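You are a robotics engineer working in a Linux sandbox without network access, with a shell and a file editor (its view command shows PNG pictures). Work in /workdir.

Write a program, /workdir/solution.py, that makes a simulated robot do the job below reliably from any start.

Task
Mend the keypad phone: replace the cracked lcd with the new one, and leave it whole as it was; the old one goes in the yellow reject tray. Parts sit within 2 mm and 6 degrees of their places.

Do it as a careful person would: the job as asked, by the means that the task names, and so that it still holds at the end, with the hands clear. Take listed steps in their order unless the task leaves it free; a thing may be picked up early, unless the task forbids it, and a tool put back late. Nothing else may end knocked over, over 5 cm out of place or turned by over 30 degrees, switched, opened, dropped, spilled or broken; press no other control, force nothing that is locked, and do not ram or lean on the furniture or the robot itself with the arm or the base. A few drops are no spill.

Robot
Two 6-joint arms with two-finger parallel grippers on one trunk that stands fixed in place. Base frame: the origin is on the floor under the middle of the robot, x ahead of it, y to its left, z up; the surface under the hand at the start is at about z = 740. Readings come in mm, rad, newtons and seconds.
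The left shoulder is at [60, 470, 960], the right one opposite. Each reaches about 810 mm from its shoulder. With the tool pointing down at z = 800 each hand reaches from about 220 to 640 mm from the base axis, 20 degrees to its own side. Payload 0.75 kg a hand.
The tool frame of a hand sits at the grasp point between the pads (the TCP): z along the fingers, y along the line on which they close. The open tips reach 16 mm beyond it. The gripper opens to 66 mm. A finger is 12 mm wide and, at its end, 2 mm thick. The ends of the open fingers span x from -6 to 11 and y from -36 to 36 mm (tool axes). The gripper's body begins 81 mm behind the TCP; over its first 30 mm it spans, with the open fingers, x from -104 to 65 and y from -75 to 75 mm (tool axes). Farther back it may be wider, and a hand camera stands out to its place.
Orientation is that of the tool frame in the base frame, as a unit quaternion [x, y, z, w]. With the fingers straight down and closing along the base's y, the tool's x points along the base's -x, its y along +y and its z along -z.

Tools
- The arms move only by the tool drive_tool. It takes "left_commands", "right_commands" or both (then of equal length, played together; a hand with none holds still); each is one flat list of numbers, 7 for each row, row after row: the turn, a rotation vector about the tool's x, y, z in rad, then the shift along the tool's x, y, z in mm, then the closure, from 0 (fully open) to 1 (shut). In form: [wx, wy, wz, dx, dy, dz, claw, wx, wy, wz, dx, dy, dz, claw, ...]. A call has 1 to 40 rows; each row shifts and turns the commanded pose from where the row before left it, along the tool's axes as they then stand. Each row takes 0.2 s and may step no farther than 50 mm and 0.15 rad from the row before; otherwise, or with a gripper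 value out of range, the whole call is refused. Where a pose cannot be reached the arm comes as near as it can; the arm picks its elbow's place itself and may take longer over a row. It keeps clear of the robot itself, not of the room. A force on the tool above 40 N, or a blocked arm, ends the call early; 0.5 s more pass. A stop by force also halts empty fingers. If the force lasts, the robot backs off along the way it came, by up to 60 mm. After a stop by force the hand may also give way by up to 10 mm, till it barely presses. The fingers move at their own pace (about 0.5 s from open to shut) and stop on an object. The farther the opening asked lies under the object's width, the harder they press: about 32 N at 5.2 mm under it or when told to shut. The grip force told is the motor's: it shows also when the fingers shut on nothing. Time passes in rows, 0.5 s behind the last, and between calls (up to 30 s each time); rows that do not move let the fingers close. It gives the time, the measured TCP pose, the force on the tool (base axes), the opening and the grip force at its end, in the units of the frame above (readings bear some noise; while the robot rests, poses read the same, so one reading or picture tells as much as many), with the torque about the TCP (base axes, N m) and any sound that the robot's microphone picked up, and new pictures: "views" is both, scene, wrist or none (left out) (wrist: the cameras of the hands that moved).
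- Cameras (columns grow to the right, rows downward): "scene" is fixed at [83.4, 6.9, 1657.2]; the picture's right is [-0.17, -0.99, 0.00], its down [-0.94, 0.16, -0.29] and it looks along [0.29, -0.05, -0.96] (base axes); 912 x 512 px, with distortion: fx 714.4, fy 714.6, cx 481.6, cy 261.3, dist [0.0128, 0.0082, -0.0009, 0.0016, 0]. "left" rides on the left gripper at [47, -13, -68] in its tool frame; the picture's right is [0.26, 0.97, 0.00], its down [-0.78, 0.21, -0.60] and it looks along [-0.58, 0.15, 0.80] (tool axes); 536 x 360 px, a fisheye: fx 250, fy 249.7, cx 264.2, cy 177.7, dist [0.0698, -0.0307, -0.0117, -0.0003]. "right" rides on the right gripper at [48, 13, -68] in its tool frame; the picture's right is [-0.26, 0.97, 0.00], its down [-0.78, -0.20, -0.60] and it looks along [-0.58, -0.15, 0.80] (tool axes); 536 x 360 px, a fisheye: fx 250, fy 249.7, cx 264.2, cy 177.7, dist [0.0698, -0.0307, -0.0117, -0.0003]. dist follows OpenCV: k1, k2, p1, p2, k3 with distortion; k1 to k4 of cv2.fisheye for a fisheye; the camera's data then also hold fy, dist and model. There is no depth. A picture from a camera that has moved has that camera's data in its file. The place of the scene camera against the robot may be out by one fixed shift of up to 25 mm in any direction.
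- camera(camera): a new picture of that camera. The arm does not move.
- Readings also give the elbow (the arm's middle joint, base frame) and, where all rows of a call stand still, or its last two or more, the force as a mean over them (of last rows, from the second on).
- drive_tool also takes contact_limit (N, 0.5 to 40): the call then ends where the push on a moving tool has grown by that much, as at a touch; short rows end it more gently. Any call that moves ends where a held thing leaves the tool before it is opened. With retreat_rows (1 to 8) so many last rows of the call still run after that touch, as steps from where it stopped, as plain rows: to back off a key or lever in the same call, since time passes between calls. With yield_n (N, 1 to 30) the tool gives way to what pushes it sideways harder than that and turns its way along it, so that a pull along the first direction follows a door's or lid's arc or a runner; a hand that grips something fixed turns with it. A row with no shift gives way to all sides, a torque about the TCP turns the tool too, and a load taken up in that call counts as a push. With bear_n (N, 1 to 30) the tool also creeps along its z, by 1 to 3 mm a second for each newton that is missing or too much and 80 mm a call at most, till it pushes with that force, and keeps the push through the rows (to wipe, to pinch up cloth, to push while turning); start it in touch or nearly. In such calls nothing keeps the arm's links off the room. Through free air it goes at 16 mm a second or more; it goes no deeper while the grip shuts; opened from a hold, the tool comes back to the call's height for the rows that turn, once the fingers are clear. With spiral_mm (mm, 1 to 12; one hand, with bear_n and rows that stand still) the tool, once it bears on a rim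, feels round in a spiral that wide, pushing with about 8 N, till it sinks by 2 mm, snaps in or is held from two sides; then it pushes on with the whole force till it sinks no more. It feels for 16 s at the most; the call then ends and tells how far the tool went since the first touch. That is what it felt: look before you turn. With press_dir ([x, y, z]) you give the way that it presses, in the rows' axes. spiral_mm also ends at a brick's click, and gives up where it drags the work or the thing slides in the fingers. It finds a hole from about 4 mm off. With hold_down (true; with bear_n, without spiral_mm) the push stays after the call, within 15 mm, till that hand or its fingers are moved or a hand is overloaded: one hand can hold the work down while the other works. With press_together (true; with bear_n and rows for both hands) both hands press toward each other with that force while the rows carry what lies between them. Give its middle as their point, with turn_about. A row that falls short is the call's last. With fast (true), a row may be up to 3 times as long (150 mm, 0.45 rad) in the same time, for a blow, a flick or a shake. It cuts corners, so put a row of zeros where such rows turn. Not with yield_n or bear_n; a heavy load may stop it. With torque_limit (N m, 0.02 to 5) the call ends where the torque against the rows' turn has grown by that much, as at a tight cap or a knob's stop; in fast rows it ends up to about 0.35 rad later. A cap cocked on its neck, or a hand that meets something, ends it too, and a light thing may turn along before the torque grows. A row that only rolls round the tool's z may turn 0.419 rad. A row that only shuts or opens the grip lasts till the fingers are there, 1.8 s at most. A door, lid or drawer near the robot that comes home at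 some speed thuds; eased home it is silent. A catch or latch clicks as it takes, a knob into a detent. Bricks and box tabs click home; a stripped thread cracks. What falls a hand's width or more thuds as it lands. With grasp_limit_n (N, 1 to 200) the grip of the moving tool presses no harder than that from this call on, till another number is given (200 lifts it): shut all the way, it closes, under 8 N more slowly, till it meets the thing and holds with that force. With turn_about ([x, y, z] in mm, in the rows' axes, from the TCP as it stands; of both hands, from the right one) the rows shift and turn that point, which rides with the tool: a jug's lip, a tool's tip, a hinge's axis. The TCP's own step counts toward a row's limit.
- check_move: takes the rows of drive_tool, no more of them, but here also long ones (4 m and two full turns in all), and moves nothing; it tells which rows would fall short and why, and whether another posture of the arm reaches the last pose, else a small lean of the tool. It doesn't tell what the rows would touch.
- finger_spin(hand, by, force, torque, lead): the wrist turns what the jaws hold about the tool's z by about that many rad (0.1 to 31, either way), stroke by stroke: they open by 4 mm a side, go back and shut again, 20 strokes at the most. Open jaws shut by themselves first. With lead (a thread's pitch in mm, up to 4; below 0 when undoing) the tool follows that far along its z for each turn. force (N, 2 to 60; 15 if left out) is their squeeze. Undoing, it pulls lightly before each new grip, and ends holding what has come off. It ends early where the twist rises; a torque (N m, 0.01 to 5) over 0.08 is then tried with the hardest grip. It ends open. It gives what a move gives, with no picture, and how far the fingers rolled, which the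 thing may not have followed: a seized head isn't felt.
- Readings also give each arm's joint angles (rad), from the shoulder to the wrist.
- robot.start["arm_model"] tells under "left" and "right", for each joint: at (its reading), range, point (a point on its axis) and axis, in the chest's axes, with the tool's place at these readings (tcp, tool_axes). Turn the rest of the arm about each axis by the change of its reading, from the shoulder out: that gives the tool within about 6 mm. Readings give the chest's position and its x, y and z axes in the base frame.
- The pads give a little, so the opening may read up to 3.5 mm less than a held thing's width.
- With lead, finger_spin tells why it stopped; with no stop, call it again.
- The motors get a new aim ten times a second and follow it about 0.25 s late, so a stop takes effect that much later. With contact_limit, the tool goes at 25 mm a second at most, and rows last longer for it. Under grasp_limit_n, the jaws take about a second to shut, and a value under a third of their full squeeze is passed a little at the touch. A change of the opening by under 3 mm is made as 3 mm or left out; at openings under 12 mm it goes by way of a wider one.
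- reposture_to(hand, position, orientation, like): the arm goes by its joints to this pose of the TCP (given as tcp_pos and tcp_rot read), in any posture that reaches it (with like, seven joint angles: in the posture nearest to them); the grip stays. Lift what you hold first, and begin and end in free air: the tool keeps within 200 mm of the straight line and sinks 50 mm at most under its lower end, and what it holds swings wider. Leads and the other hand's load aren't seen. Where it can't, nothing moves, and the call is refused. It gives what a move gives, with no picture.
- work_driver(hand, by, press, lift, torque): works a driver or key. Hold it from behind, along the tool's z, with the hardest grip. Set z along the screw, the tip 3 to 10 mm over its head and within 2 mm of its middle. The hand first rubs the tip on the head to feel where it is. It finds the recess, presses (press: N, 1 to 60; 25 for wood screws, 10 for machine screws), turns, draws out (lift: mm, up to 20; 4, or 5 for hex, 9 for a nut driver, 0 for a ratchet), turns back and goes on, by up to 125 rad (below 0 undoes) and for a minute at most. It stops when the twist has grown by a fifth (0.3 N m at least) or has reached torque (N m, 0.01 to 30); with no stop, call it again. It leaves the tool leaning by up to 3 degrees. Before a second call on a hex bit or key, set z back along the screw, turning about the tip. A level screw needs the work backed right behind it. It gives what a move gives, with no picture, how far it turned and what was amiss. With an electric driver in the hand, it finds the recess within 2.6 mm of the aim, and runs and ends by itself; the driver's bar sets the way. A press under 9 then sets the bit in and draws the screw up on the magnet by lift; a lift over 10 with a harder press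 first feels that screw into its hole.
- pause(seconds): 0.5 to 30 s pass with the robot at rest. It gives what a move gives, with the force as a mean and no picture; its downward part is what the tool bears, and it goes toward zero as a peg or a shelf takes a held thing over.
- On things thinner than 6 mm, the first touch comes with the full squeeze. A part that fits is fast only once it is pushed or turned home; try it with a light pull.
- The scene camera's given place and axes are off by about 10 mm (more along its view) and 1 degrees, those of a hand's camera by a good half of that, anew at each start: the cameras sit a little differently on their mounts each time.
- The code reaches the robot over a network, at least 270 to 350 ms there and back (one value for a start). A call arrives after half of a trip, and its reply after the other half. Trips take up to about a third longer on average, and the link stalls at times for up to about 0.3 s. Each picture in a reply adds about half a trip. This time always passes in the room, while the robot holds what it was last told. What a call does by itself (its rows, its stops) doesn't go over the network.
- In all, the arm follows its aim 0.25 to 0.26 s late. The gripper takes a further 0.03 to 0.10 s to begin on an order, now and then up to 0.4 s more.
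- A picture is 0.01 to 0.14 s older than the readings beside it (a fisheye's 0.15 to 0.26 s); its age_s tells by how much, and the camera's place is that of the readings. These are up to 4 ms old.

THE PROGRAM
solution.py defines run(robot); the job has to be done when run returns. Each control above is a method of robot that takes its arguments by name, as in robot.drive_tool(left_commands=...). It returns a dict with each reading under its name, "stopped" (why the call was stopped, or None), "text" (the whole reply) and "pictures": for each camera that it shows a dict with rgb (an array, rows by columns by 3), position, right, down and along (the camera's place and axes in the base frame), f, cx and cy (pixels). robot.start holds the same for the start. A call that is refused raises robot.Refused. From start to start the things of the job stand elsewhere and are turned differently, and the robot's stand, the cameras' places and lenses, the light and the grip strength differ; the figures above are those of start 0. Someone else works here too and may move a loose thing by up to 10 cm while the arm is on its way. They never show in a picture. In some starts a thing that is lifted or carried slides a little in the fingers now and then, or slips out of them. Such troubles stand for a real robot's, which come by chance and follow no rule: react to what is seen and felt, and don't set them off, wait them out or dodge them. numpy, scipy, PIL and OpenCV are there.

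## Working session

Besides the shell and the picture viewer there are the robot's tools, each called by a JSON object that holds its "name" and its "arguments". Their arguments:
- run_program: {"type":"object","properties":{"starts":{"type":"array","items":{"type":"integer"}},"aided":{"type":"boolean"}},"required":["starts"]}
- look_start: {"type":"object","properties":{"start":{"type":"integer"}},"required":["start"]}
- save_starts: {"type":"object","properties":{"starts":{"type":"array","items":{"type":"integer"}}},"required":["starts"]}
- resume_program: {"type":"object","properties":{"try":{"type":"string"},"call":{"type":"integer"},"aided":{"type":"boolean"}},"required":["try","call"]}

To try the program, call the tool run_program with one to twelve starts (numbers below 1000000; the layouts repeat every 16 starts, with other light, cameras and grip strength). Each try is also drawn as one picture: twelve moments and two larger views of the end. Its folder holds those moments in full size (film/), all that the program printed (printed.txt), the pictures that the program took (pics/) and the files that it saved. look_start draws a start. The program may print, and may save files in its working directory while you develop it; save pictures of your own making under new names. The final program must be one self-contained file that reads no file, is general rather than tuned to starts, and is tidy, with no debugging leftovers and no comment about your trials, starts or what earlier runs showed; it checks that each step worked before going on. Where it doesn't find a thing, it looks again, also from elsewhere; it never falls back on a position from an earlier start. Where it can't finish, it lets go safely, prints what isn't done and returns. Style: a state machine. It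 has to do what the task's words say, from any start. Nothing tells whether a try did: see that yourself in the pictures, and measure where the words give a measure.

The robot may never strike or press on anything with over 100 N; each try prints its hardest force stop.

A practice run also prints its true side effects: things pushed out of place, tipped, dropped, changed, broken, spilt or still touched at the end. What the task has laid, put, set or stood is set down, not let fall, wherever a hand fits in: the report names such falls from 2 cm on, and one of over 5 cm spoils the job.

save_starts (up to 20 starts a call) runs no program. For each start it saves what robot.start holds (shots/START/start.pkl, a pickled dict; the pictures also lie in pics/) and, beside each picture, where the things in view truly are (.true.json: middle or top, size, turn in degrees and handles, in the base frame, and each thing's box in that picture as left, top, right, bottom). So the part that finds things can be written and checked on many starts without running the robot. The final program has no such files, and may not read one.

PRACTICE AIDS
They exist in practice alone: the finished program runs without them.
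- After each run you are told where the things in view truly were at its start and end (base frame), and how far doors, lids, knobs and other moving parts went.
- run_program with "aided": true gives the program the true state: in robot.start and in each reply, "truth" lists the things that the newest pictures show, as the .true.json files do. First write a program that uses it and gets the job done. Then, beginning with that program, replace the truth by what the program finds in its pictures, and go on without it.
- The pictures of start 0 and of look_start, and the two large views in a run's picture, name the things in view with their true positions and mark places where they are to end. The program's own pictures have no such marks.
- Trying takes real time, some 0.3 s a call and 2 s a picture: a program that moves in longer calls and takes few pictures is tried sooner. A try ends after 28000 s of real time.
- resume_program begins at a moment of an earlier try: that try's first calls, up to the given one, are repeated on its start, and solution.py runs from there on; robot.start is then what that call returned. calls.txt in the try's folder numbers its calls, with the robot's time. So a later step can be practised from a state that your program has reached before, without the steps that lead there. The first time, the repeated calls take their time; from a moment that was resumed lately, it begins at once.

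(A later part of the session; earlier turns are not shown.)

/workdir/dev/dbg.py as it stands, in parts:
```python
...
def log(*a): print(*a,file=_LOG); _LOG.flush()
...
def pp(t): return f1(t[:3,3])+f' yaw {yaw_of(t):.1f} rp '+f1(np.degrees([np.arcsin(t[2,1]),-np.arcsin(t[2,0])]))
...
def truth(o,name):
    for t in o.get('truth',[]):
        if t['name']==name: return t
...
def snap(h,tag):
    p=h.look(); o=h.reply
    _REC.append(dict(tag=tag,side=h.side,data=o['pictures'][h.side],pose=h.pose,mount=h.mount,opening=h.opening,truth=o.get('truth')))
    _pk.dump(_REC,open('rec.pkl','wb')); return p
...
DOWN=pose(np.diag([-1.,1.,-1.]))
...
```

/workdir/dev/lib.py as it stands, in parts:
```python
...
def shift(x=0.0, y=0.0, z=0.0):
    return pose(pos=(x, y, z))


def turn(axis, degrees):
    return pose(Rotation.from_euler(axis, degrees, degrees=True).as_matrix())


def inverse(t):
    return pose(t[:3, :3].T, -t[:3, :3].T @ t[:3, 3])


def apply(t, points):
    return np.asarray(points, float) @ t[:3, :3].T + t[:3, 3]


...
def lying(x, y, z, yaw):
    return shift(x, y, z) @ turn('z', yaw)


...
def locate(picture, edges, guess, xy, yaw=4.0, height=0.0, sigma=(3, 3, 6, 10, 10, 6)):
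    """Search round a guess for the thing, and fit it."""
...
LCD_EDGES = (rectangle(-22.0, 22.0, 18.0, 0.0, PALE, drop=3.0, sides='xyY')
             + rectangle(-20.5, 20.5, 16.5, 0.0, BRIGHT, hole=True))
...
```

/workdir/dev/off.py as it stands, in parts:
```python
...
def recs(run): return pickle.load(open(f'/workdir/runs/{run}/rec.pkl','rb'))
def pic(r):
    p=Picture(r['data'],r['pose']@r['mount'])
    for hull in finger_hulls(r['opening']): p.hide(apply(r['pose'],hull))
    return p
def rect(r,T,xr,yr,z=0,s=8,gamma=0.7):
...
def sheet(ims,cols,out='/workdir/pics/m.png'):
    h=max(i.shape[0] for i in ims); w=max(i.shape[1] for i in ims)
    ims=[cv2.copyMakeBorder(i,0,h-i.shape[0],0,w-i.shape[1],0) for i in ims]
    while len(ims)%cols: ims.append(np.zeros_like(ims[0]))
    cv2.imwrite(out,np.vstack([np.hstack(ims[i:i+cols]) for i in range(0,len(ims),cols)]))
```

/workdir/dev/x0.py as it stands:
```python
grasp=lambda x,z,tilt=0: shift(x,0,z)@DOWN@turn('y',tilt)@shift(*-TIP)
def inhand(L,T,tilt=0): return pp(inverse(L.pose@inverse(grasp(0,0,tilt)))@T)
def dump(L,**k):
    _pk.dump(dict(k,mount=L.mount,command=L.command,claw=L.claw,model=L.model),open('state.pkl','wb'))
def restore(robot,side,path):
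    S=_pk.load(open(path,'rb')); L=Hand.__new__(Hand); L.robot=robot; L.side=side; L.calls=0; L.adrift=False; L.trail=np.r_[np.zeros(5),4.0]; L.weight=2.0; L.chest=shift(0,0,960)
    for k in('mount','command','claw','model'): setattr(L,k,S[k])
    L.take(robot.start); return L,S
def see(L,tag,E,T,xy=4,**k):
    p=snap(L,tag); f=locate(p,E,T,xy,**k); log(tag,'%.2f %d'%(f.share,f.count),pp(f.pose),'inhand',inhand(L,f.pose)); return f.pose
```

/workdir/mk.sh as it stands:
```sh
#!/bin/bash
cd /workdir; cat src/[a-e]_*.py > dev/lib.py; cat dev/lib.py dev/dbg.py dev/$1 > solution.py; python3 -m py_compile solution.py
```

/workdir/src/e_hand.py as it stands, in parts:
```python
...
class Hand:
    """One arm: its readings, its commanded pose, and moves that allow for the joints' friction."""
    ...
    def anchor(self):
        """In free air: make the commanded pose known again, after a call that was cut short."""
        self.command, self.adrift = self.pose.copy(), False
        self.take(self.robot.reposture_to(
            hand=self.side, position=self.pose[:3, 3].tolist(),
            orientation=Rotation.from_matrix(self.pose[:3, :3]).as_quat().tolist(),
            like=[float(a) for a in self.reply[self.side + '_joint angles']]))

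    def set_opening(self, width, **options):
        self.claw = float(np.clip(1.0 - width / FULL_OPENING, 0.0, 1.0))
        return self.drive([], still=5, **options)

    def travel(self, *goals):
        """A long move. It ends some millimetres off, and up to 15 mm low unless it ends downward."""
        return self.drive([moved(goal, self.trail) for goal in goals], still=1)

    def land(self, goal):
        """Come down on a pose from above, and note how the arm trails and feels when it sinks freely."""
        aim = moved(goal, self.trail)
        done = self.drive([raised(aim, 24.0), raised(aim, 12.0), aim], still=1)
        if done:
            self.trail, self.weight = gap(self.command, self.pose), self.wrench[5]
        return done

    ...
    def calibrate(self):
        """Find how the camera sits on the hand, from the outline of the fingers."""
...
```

View /workdir/pics/m.png

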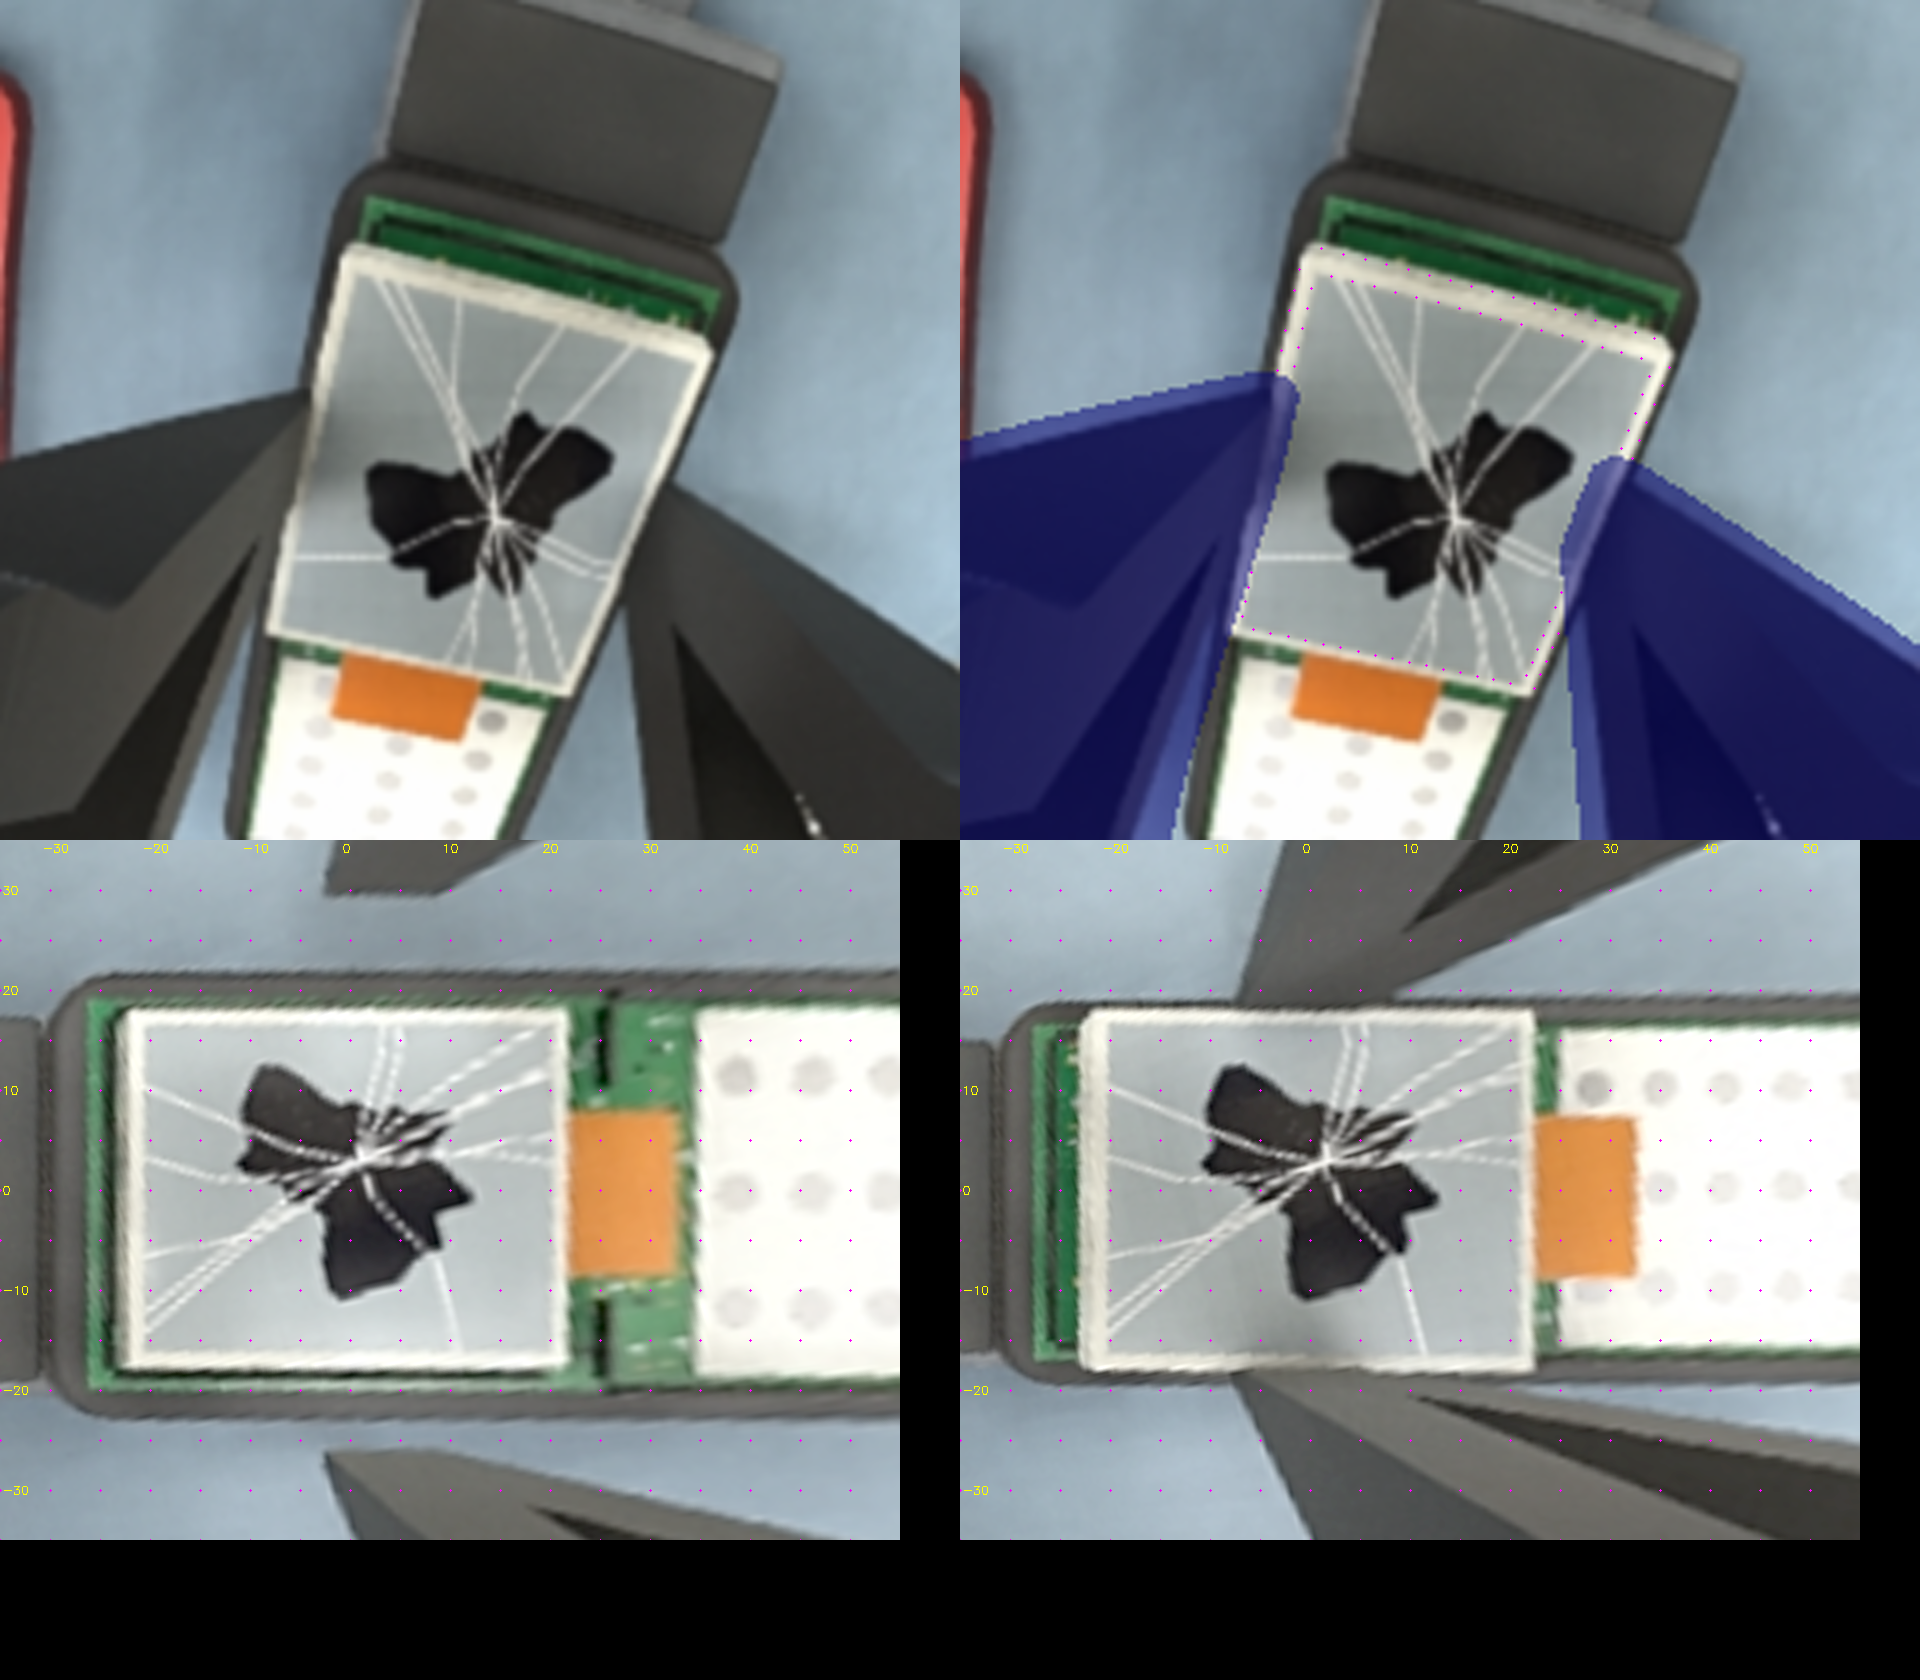

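```bash
cd /workdir; cat > dev/e21b.py <<'E'
def run(robot):
    L=Hand(robot,'left'); R=Hand(robot,'right')
    for h,s in((L,1),(R,-1)):
        h.anchor(); h.travel(shift(230,430*s,1030)@DOWN); f=h.calibrate(); log(h.side,f.share,f.count,pp(h.mount))
    o=robot.camera(camera='scene')
    n=truth(o,'new lcd') or truth(robot.start,'new lcd'); t=truth(o,'reject tray') or truth(robot.start,'reject tray'); w=truth(o,'fascia') or truth(robot.start,'fascia')
    if n:
        P=lying(*n['centre'][:2],757,n['yaw'])@shift(-7,0,0)
        L.travel(shift(230,430,930)@DOWN@turn('z',-45),P@grasp(0,130)); snap(L,'n130')
        L.travel(P@grasp(0,60)); snap(L,'n60'); L.set_opening(48); L.land(P@grasp(0,22)); snap(L,'n20')
        L.travel(P@grasp(0,130),shift(230,430,1030)@DOWN)
    if t:
        P=lying(*t['centre'][:2],762,90)
        R.travel(shift(230,-430,930)@DOWN@turn('z',45),P@grasp(0,130)); snap(R,'t130')
        R.travel(P@grasp(0,60)); snap(R,'t60'); R.set_opening(36); R.land(P@grasp(0,22)); snap(R,'t20'); R.travel(P@grasp(0,130),shift(230,-430,1030)@DOWN)
E
cat dev/x0.py dev/e21b.py > dev/e21.py; ./mk.sh e21.py
```

```text
(no output)
```

{"name": "run_program", "arguments": {"starts": [1,3,7,8,13,15], "aided": true}}

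```text
start 1: the program ran to its end; ended at 61 s after 29 calls; force stops 0; side effects: none; picture: runs/027_start1/film.png
truly, at the start (base frame, mm): key mat middle [376.0, 53.0, 772.0], turned -90.0 degrees; keypad phone body middle [376.0, 80.0, 764.0], turned -90.0 degrees; new lcd middle [278.0, 168.0, 754.0], turned -66.0 degrees; fascia middle [376.0, 80.0, 770.0], turned -90.0 degrees; cracked lcd middle [376.0, 100.0, 770.0], turned -90.0 degrees; yellow reject tray top [351.0, -85.0, 744.0], turned -116.0 degrees; spares board middle [275.0, 174.0, 746.0], turned -66.0 degrees; reject tray middle [351.0, -85.0, 751.0], turned -116.0 degrees; keypad leaflet middle [614.0, 11.0, 873.0], turned -84.0 degrees
truly, at the end (base frame, mm): key mat middle [376.0, 53.0, 772.0], turned -90.0 degrees; keypad phone body middle [376.0, 80.0, 764.0], turned -90.0 degrees; new lcd middle [278.0, 168.0, 754.0], turned -66.0 degrees; fascia middle [376.0, 80.0, 770.0], turned -90.0 degrees; cracked lcd middle [376.0, 100.0, 770.0], turned -90.0 degrees; yellow reject tray top [351.0, -85.0, 744.0], turned -116.0 degrees; black test lead middle [268.0, -470.0, 742.0]; black test plug middle [395.0, -420.0, 745.0], turned -90.0 degrees; black test plug middle [395.0, -520.0, 745.0], turned -90.0 degrees; supply switch middle [536.0, -503.0, 817.0], slid to 0.0 (shut 0.0, open 14.0); spares board middle [275.0, 174.0, 746.0], turned -66.0 degrees
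truly, parts that move: supply switch slides from 0 (shut) to 14 (open) mm: 0 at the start, 0 to 0 on the way, 0 at the end

start 3: the program ran to its end; ended at 65 s after 29 calls; force stops 0; side effects: none; picture: runs/027_start3/film.png
truly, at the start (base frame, mm): key mat middle [376.0, 104.0, 772.0], turned -90.0 degrees; keypad phone body middle [376.0, 130.0, 764.0], turned -90.0 degrees; new lcd middle [333.0, 344.0, 754.0], turned -120.0 degrees; fascia middle [376.0, 130.0, 770.0], turned -90.0 degrees; cracked lcd middle [376.0, 150.0, 770.0], turned -90.0 degrees; yellow reject tray top [373.0, -145.0, 744.0], turned -121.0 degrees; reject tray middle [373.0, -145.0, 751.0], turned -121.0 degrees; keypad leaflet middle [638.0, 38.0, 873.0], turned -106.0 degrees; spares board middle [337.0, 350.0, 746.0], turned -120.0 degrees; black test plug middle [395.0, -370.0, 745.0], turned -90.0 degrees; black test lead middle [268.0, -420.0, 742.0]
truly, at the end (base frame, mm): key mat middle [376.0, 104.0, 772.0], turned -90.0 degrees; keypad phone body middle [376.0, 130.0, 764.0], turned -90.0 degrees; new lcd middle [333.0, 344.0, 754.0], turned -120.0 degrees; fascia middle [376.0, 130.0, 770.0], turned -90.0 degrees; cracked lcd middle [376.0, 150.0, 770.0], turned -90.0 degrees; yellow reject tray top [373.0, -145.0, 744.0], turned -121.0 degrees; black test lead middle [268.0, -420.0, 742.0]; spares board middle [337.0, 350.0, 746.0], turned -120.0 degrees; black test plug middle [395.0, -470.0, 745.0], turned -90.0 degrees; black test plug middle [395.0, -370.0, 745.0], turned -90.0 degrees; supply switch middle [536.0, -453.0, 817.0], slid to 0.0 (shut 0.0, open 14.0); reject tray middle [373.0, -145.0, 751.0], turned -121.0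 degrees
truly, parts that move: supply switch slides from 0 (shut) to 14 (open) mm: 0 at the start, 0 to 0 on the way, 0 at the end

start 7: the program ran to its end; ended at 64 s after 29 calls; force stops 0; side effects: none; picture: runs/027_start7/film.png
truly, at the start (base frame, mm): key mat middle [426.0, 4.0, 772.0], turned -90.0 degrees; keypad phone body middle [426.0, 30.0, 764.0], turned -90.0 degrees; new lcd middle [345.0, 238.0, 754.0], turned -110.0 degrees; fascia middle [426.0, 30.0, 770.0], turned -90.0 degrees; cracked lcd middle [426.0, 50.0, 770.0], turned -90.0 degrees; yellow reject tray top [383.0, -204.0, 744.0], turned -94.0 degrees; spares board middle [347.0, 245.0, 746.0], turned -110.0 degrees; reject tray middle [383.0, -204.0, 751.0], turned -94.0 degrees; keypad leaflet middle [657.0, 33.0, 873.0], turned -78.0 degrees
truly, at the end (base frame, mm): key mat middle [426.0, 4.0, 772.0], turned -90.0 degrees; keypad phone body middle [426.0, 30.0, 764.0], turned -90.0 degrees; new lcd middle [345.0, 238.0, 754.0], turned -110.0 degrees; fascia middle [426.0, 30.0, 770.0], turned -90.0 degrees; cracked lcd middle [426.0, 50.0, 770.0], turned -90.0 degrees; yellow reject tray top [383.0, -204.0, 744.0], turned -94.0 degrees; black test lead middle [318.0, -520.0, 742.0]; spares board middle [347.0, 245.0, 746.0], turned -110.0 degrees; black test plug middle [445.0, -470.0, 745.0], turned -90.0 degrees; black test plug middle [445.0, -570.0, 745.0], turned -90.0 degrees; reject tray middle [383.0, -204.0, 751.0], turned -94.0 degrees; supply switch middle [586.0, -553.0, 817.0], slid to 0.0 (shut 0.0, open 14.0)
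truly, parts that move: supply switch slides from 0 (shut) to 14 (open) mm: 0 at the start, 0 to 0 on the way, 0 at the end

start 8: the program ran to its end; ended at 65 s after 29 calls; force stops 0; side effects: none; picture: runs/027_start8/film.png
truly, at the start (base frame, mm): key mat middle [376.0, 4.0, 772.0], turned -90.0 degrees; keypad phone body middle [376.0, 30.0, 764.0], turned -90.0 degrees; new lcd middle [320.0, 155.0, 754.0], turned -97.0 degrees; fascia middle [376.0, 30.0, 770.0], turned -90.0 degrees; cracked lcd middle [376.0, 50.0, 770.0], turned -90.0 degrees; yellow reject tray top [345.0, -155.0, 744.0], turned -71.0 degrees; spares board middle [321.0, 162.0, 746.0], turned -97.0 degrees; reject tray middle [345.0, -155.0, 751.0], turned -71.0 degrees; keypad leaflet middle [604.0, 71.0, 873.0], turned -81.0 degrees
truly, at the end (base frame, mm): key mat middle [376.0, 4.0, 772.0], turned -90.0 degrees; keypad phone body middle [376.0, 30.0, 764.0], turned -90.0 degrees; new lcd middle [320.0, 155.0, 754.0], turned -97.0 degrees; fascia middle [376.0, 30.0, 770.0], turned -90.0 degrees; cracked lcd middle [376.0, 50.0, 770.0], turned -90.0 degrees; yellow reject tray top [345.0, -155.0, 744.0], turned -71.0 degrees; black test lead middle [268.0, -520.0, 742.0]; black test plug middle [395.0, -470.0, 745.0], turned -90.0 degrees; black test plug middle [395.0, -570.0, 745.0], turned -90.0 degrees; supply switch middle [536.0, -553.0, 817.0], slid to 0.0 (shut 0.0, open 14.0); spares board middle [321.0, 162.0, 746.0], turned -97.0 degrees; reject tray middle [345.0, -155.0, 751.0], turned -71.0 degrees
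truly, parts that move: supply switch slides from 0 (shut) to 14 (open) mm: 0 at the start, 0 to 0 on the way, 0 at the end

start 13: the program ran to its end; ended at 64 s after 29 calls; force stops 0; side effects: none; picture: runs/027_start13/film.png
truly, at the start (base frame, mm): key mat middle [376.0, -97.0, 772.0], turned -90.0 degrees; keypad phone body middle [376.0, -70.0, 764.0], turned -90.0 degrees; new lcd middle [398.0, 161.0, 754.0], turned -92.0 degrees; fascia middle [376.0, -70.0, 770.0], turned -90.0 degrees; cracked lcd middle [376.0, -50.0, 770.0], turned -90.0 degrees; yellow reject tray top [327.0, -244.0, 744.0], turned -83.0 degrees; spares board middle [399.0, 168.0, 746.0], turned -92.0 degrees; reject tray middle [327.0, -244.0, 751.0], turned -83.0 degrees; keypad leaflet middle [669.0, -82.0, 873.0], turned -105.0 degrees
truly, at the end (base frame, mm): key mat middle [376.0, -97.0, 772.0], turned -90.0 degrees; keypad phone body middle [376.0, -70.0, 764.0], turned -90.0 degrees; new lcd middle [398.0, 161.0, 754.0], turned -92.0 degrees; fascia middle [376.0, -70.0, 770.0], turned -90.0 degrees; cracked lcd middle [376.0, -50.0, 770.0], turned -90.0 degrees; yellow reject tray top [327.0, -244.0, 744.0], turned -83.0 degrees; black test lead middle [268.0, -620.0, 742.0]; reject tray middle [327.0, -244.0, 751.0], turned -83.0 degrees; black test plug middle [395.0, -570.0, 745.0], turned -90.0 degrees; black test plug middle [395.0, -670.0, 745.0], turned -90.0 degrees; spares board middle [399.0, 168.0, 746.0], turned -92.0 degrees; supply switch middle [536.0, -653.0, 817.0], slid to 0.0 (shut 0.0, open 14.0)
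truly, parts that move: supply switch slides from 0 (shut) to 14 (open) mm: 0 at the start, 0 to 0 on the way, 0 at the end

start 15: the program ran to its end; ended at 62 s after 29 calls; force stops 0; side effects: none; picture: runs/027_start15/film.png
truly, at the start (base frame, mm): key mat middle [426.0, -97.0, 772.0], turned -90.0 degrees; keypad phone body middle [426.0, -70.0, 764.0], turned -90.0 degrees; new lcd middle [364.0, 53.0, 754.0], turned -105.0 degrees; fascia middle [426.0, -70.0, 770.0], turned -90.0 degrees; cracked lcd middle [426.0, -50.0, 770.0], turned -90.0 degrees; yellow reject tray top [376.0, -258.0, 744.0], turned -78.0 degrees; spares board middle [366.0, 60.0, 746.0], turned -105.0 degrees; reject tray middle [376.0, -258.0, 751.0], turned -78.0 degrees
truly, at the end (base frame, mm): key mat middle [426.0, -97.0, 772.0], turned -90.0 degrees; keypad phone body middle [426.0, -70.0, 764.0], turned -90.0 degrees; new lcd middle [364.0, 53.0, 754.0], turned -105.0 degrees; fascia middle [426.0, -70.0, 770.0], turned -90.0 degrees; cracked lcd middle [426.0, -50.0, 770.0], turned -90.0 degrees; yellow reject tray top [376.0, -258.0, 744.0], turned -78.0 degrees; black test lead middle [318.0, -620.0, 742.0]; reject tray middle [376.0, -258.0, 751.0], turned -78.0 degrees; black test plug middle [445.0, -570.0, 745.0], turned -90.0 degrees; black test plug middle [445.0, -670.0, 745.0], turned -90.0 degrees
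truly, parts that move: supply switch slides from 0 (shut) to 14 (open) mm: 0 at the start, 0 to 0 on the way, 0 at the end
```

```bash
cd /workdir/dev; cat ../runs/027*/log.txt; cat > t21.py <<'E'
from off import *
ims=[]
for s in(1,3,7,8,13,15):
    for r in recs(f'027_start{s}'):
        if r['tag'] in('n130','n20','t130','t20'):
            im=r['data']['rgb'][0:270,90:450,::-1].copy(); cv2.putText(im,f"{s} {r['tag']}",(4,14),0,0.5,(0,255,255),1); ims.append(im)
sheet(ims,4)
E
python3 t21.py
```

```text
left 0.95 133 [45.6 -15.6 -70.6] yaw 74.9 rp [-36.1 0.3]
right 0.9857142857142858 138 [38.1 10.9 -55.9] yaw 105.0 rp [-37.1 0.1]
left 0.8571428571428571 120 [46.4 -14.4 -65.5] yaw 75.4 rp [-36.6 0.2]
right 0.9642857142857143 135 [48.3 11.7 -59.0] yaw 104.8 rp [-35.9 -0.2]
left 0.9214285714285714 129 [50.1 -8.2 -67.7] yaw 74.7 rp [-36.3 0.0]
right 0.9857142857142858 138 [49.6 11.6 -64.2] yaw 104.3 rp [-36.3 -1.0]
left 0.8857142857142857 124 [49.3 -13.2 -64.7] yaw 74.3 rp [-36.6 0.2]
right 0.9928571428571429 139 [48.8 14.8 -68.6] yaw 104.7 rp [-37.0 -0.3]
left 0.9714285714285714 136 [43.2 -15.4 -63.4] yaw 74.9 rp [-36.6 0.2]
right 0.9928571428571429 139 [41.0 14.6 -55.8] yaw 105.1 rp [-36.6 0.1]
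left 0.8857142857142857 124 [51.4 -13.0 -73.6] yaw 75.0 rp [-36.3 -0.6]
right 1.0 140 [38.6 6.2 -46.3] yaw 105.3 rp [-36.6 -0.3]
```

View /workdir/pics/m.png

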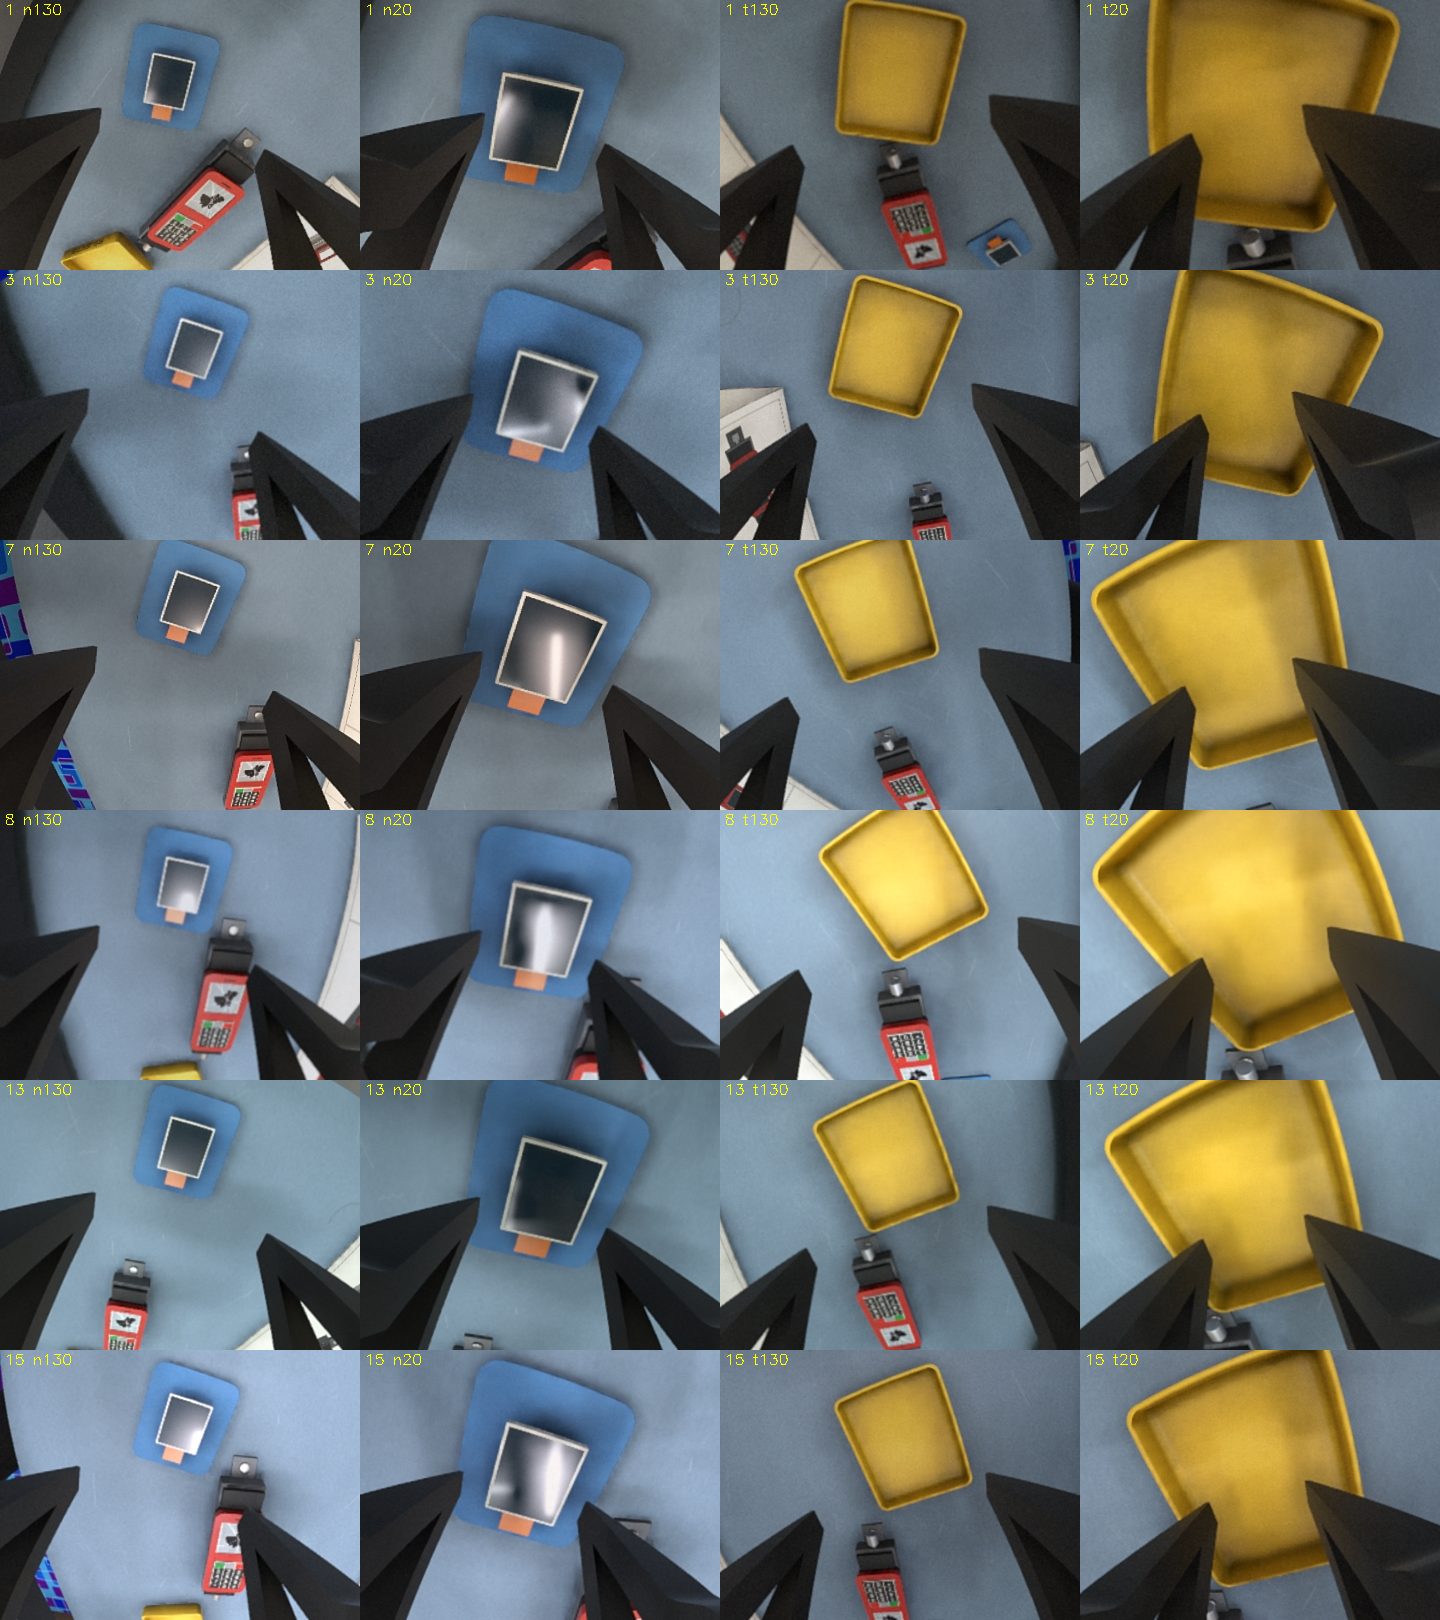

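```bash
cd /workdir/dev; cat > t22.py <<'E'
from off import *
def tr(r,n):
    for t in r['truth']:
        if t['name']==n: return t
ims=[]
for s in(1,3,7,8,13,15):
    for r in recs(f'027_start{s}'):
        if r['tag'] in('n20',):
            n=tr(r,'new lcd'); P=lying(*n['centre'][:2],757,n['yaw'])@shift(-7,0,0)
            f=locate(pic(r),LCD_EDGES,P,14,8,8,sigma=(5,5,10,20,20,10)); print(s,r['tag'],'%.2f'%f.share,f.count,pp(inverse(P)@f.pose),f.spread, 'eye',apply(inverse(f.pose),pic(r).camera[:3,3]))
            ims.append(rect(r,f.pose,(-30,45),(-26,26),0,8,1.0))
sheet(ims,3)
E
python3 t22.py
```

```text
1 n20 0.84 110 [3.4 -4.1 0.9] yaw 2.7 rp [-0.6 -0.7] [0.84 0.43 0.16 0.1  0.05 0.24] eye [-45.01 -11.31 107.57]
3 n20 0.79 103 [3.3 4.0 0.1] yaw -1.1 rp [0.3 1.9] [1.02 0.41 0.18 0.14 0.06 0.32] eye [-52.22 -18.73 100.9 ]
7 n20 0.88 115 [-2.8 0.2 -1.0] yaw -3.7 rp [-0.5 2.1] [0.7  0.45 0.15 0.09 0.05 0.23] eye [-39.69 -19.39  99.37]
8 n20 0.90 118 [-2.6 1.2 -0.6] yaw 3.8 rp [0.1 2.2] [0.86 0.49 0.19 0.13 0.06 0.29] eye [-51.   -11.93 108.88]
13 n20 0.89 116 [-6.1 1.5 -0.8] yaw -0.5 rp [-1.0 2.4] [0.74 0.39 0.15 0.09 0.05 0.23] eye [-42.55 -19.02  99.54]
15 n20 0.85 111 [-1.6 2.2 -1.2] yaw -2.6 rp [1.2 3.0] [0.73 0.36 0.16 0.11 0.05 0.22] eye [-51.17 -10.87 101.18]
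```

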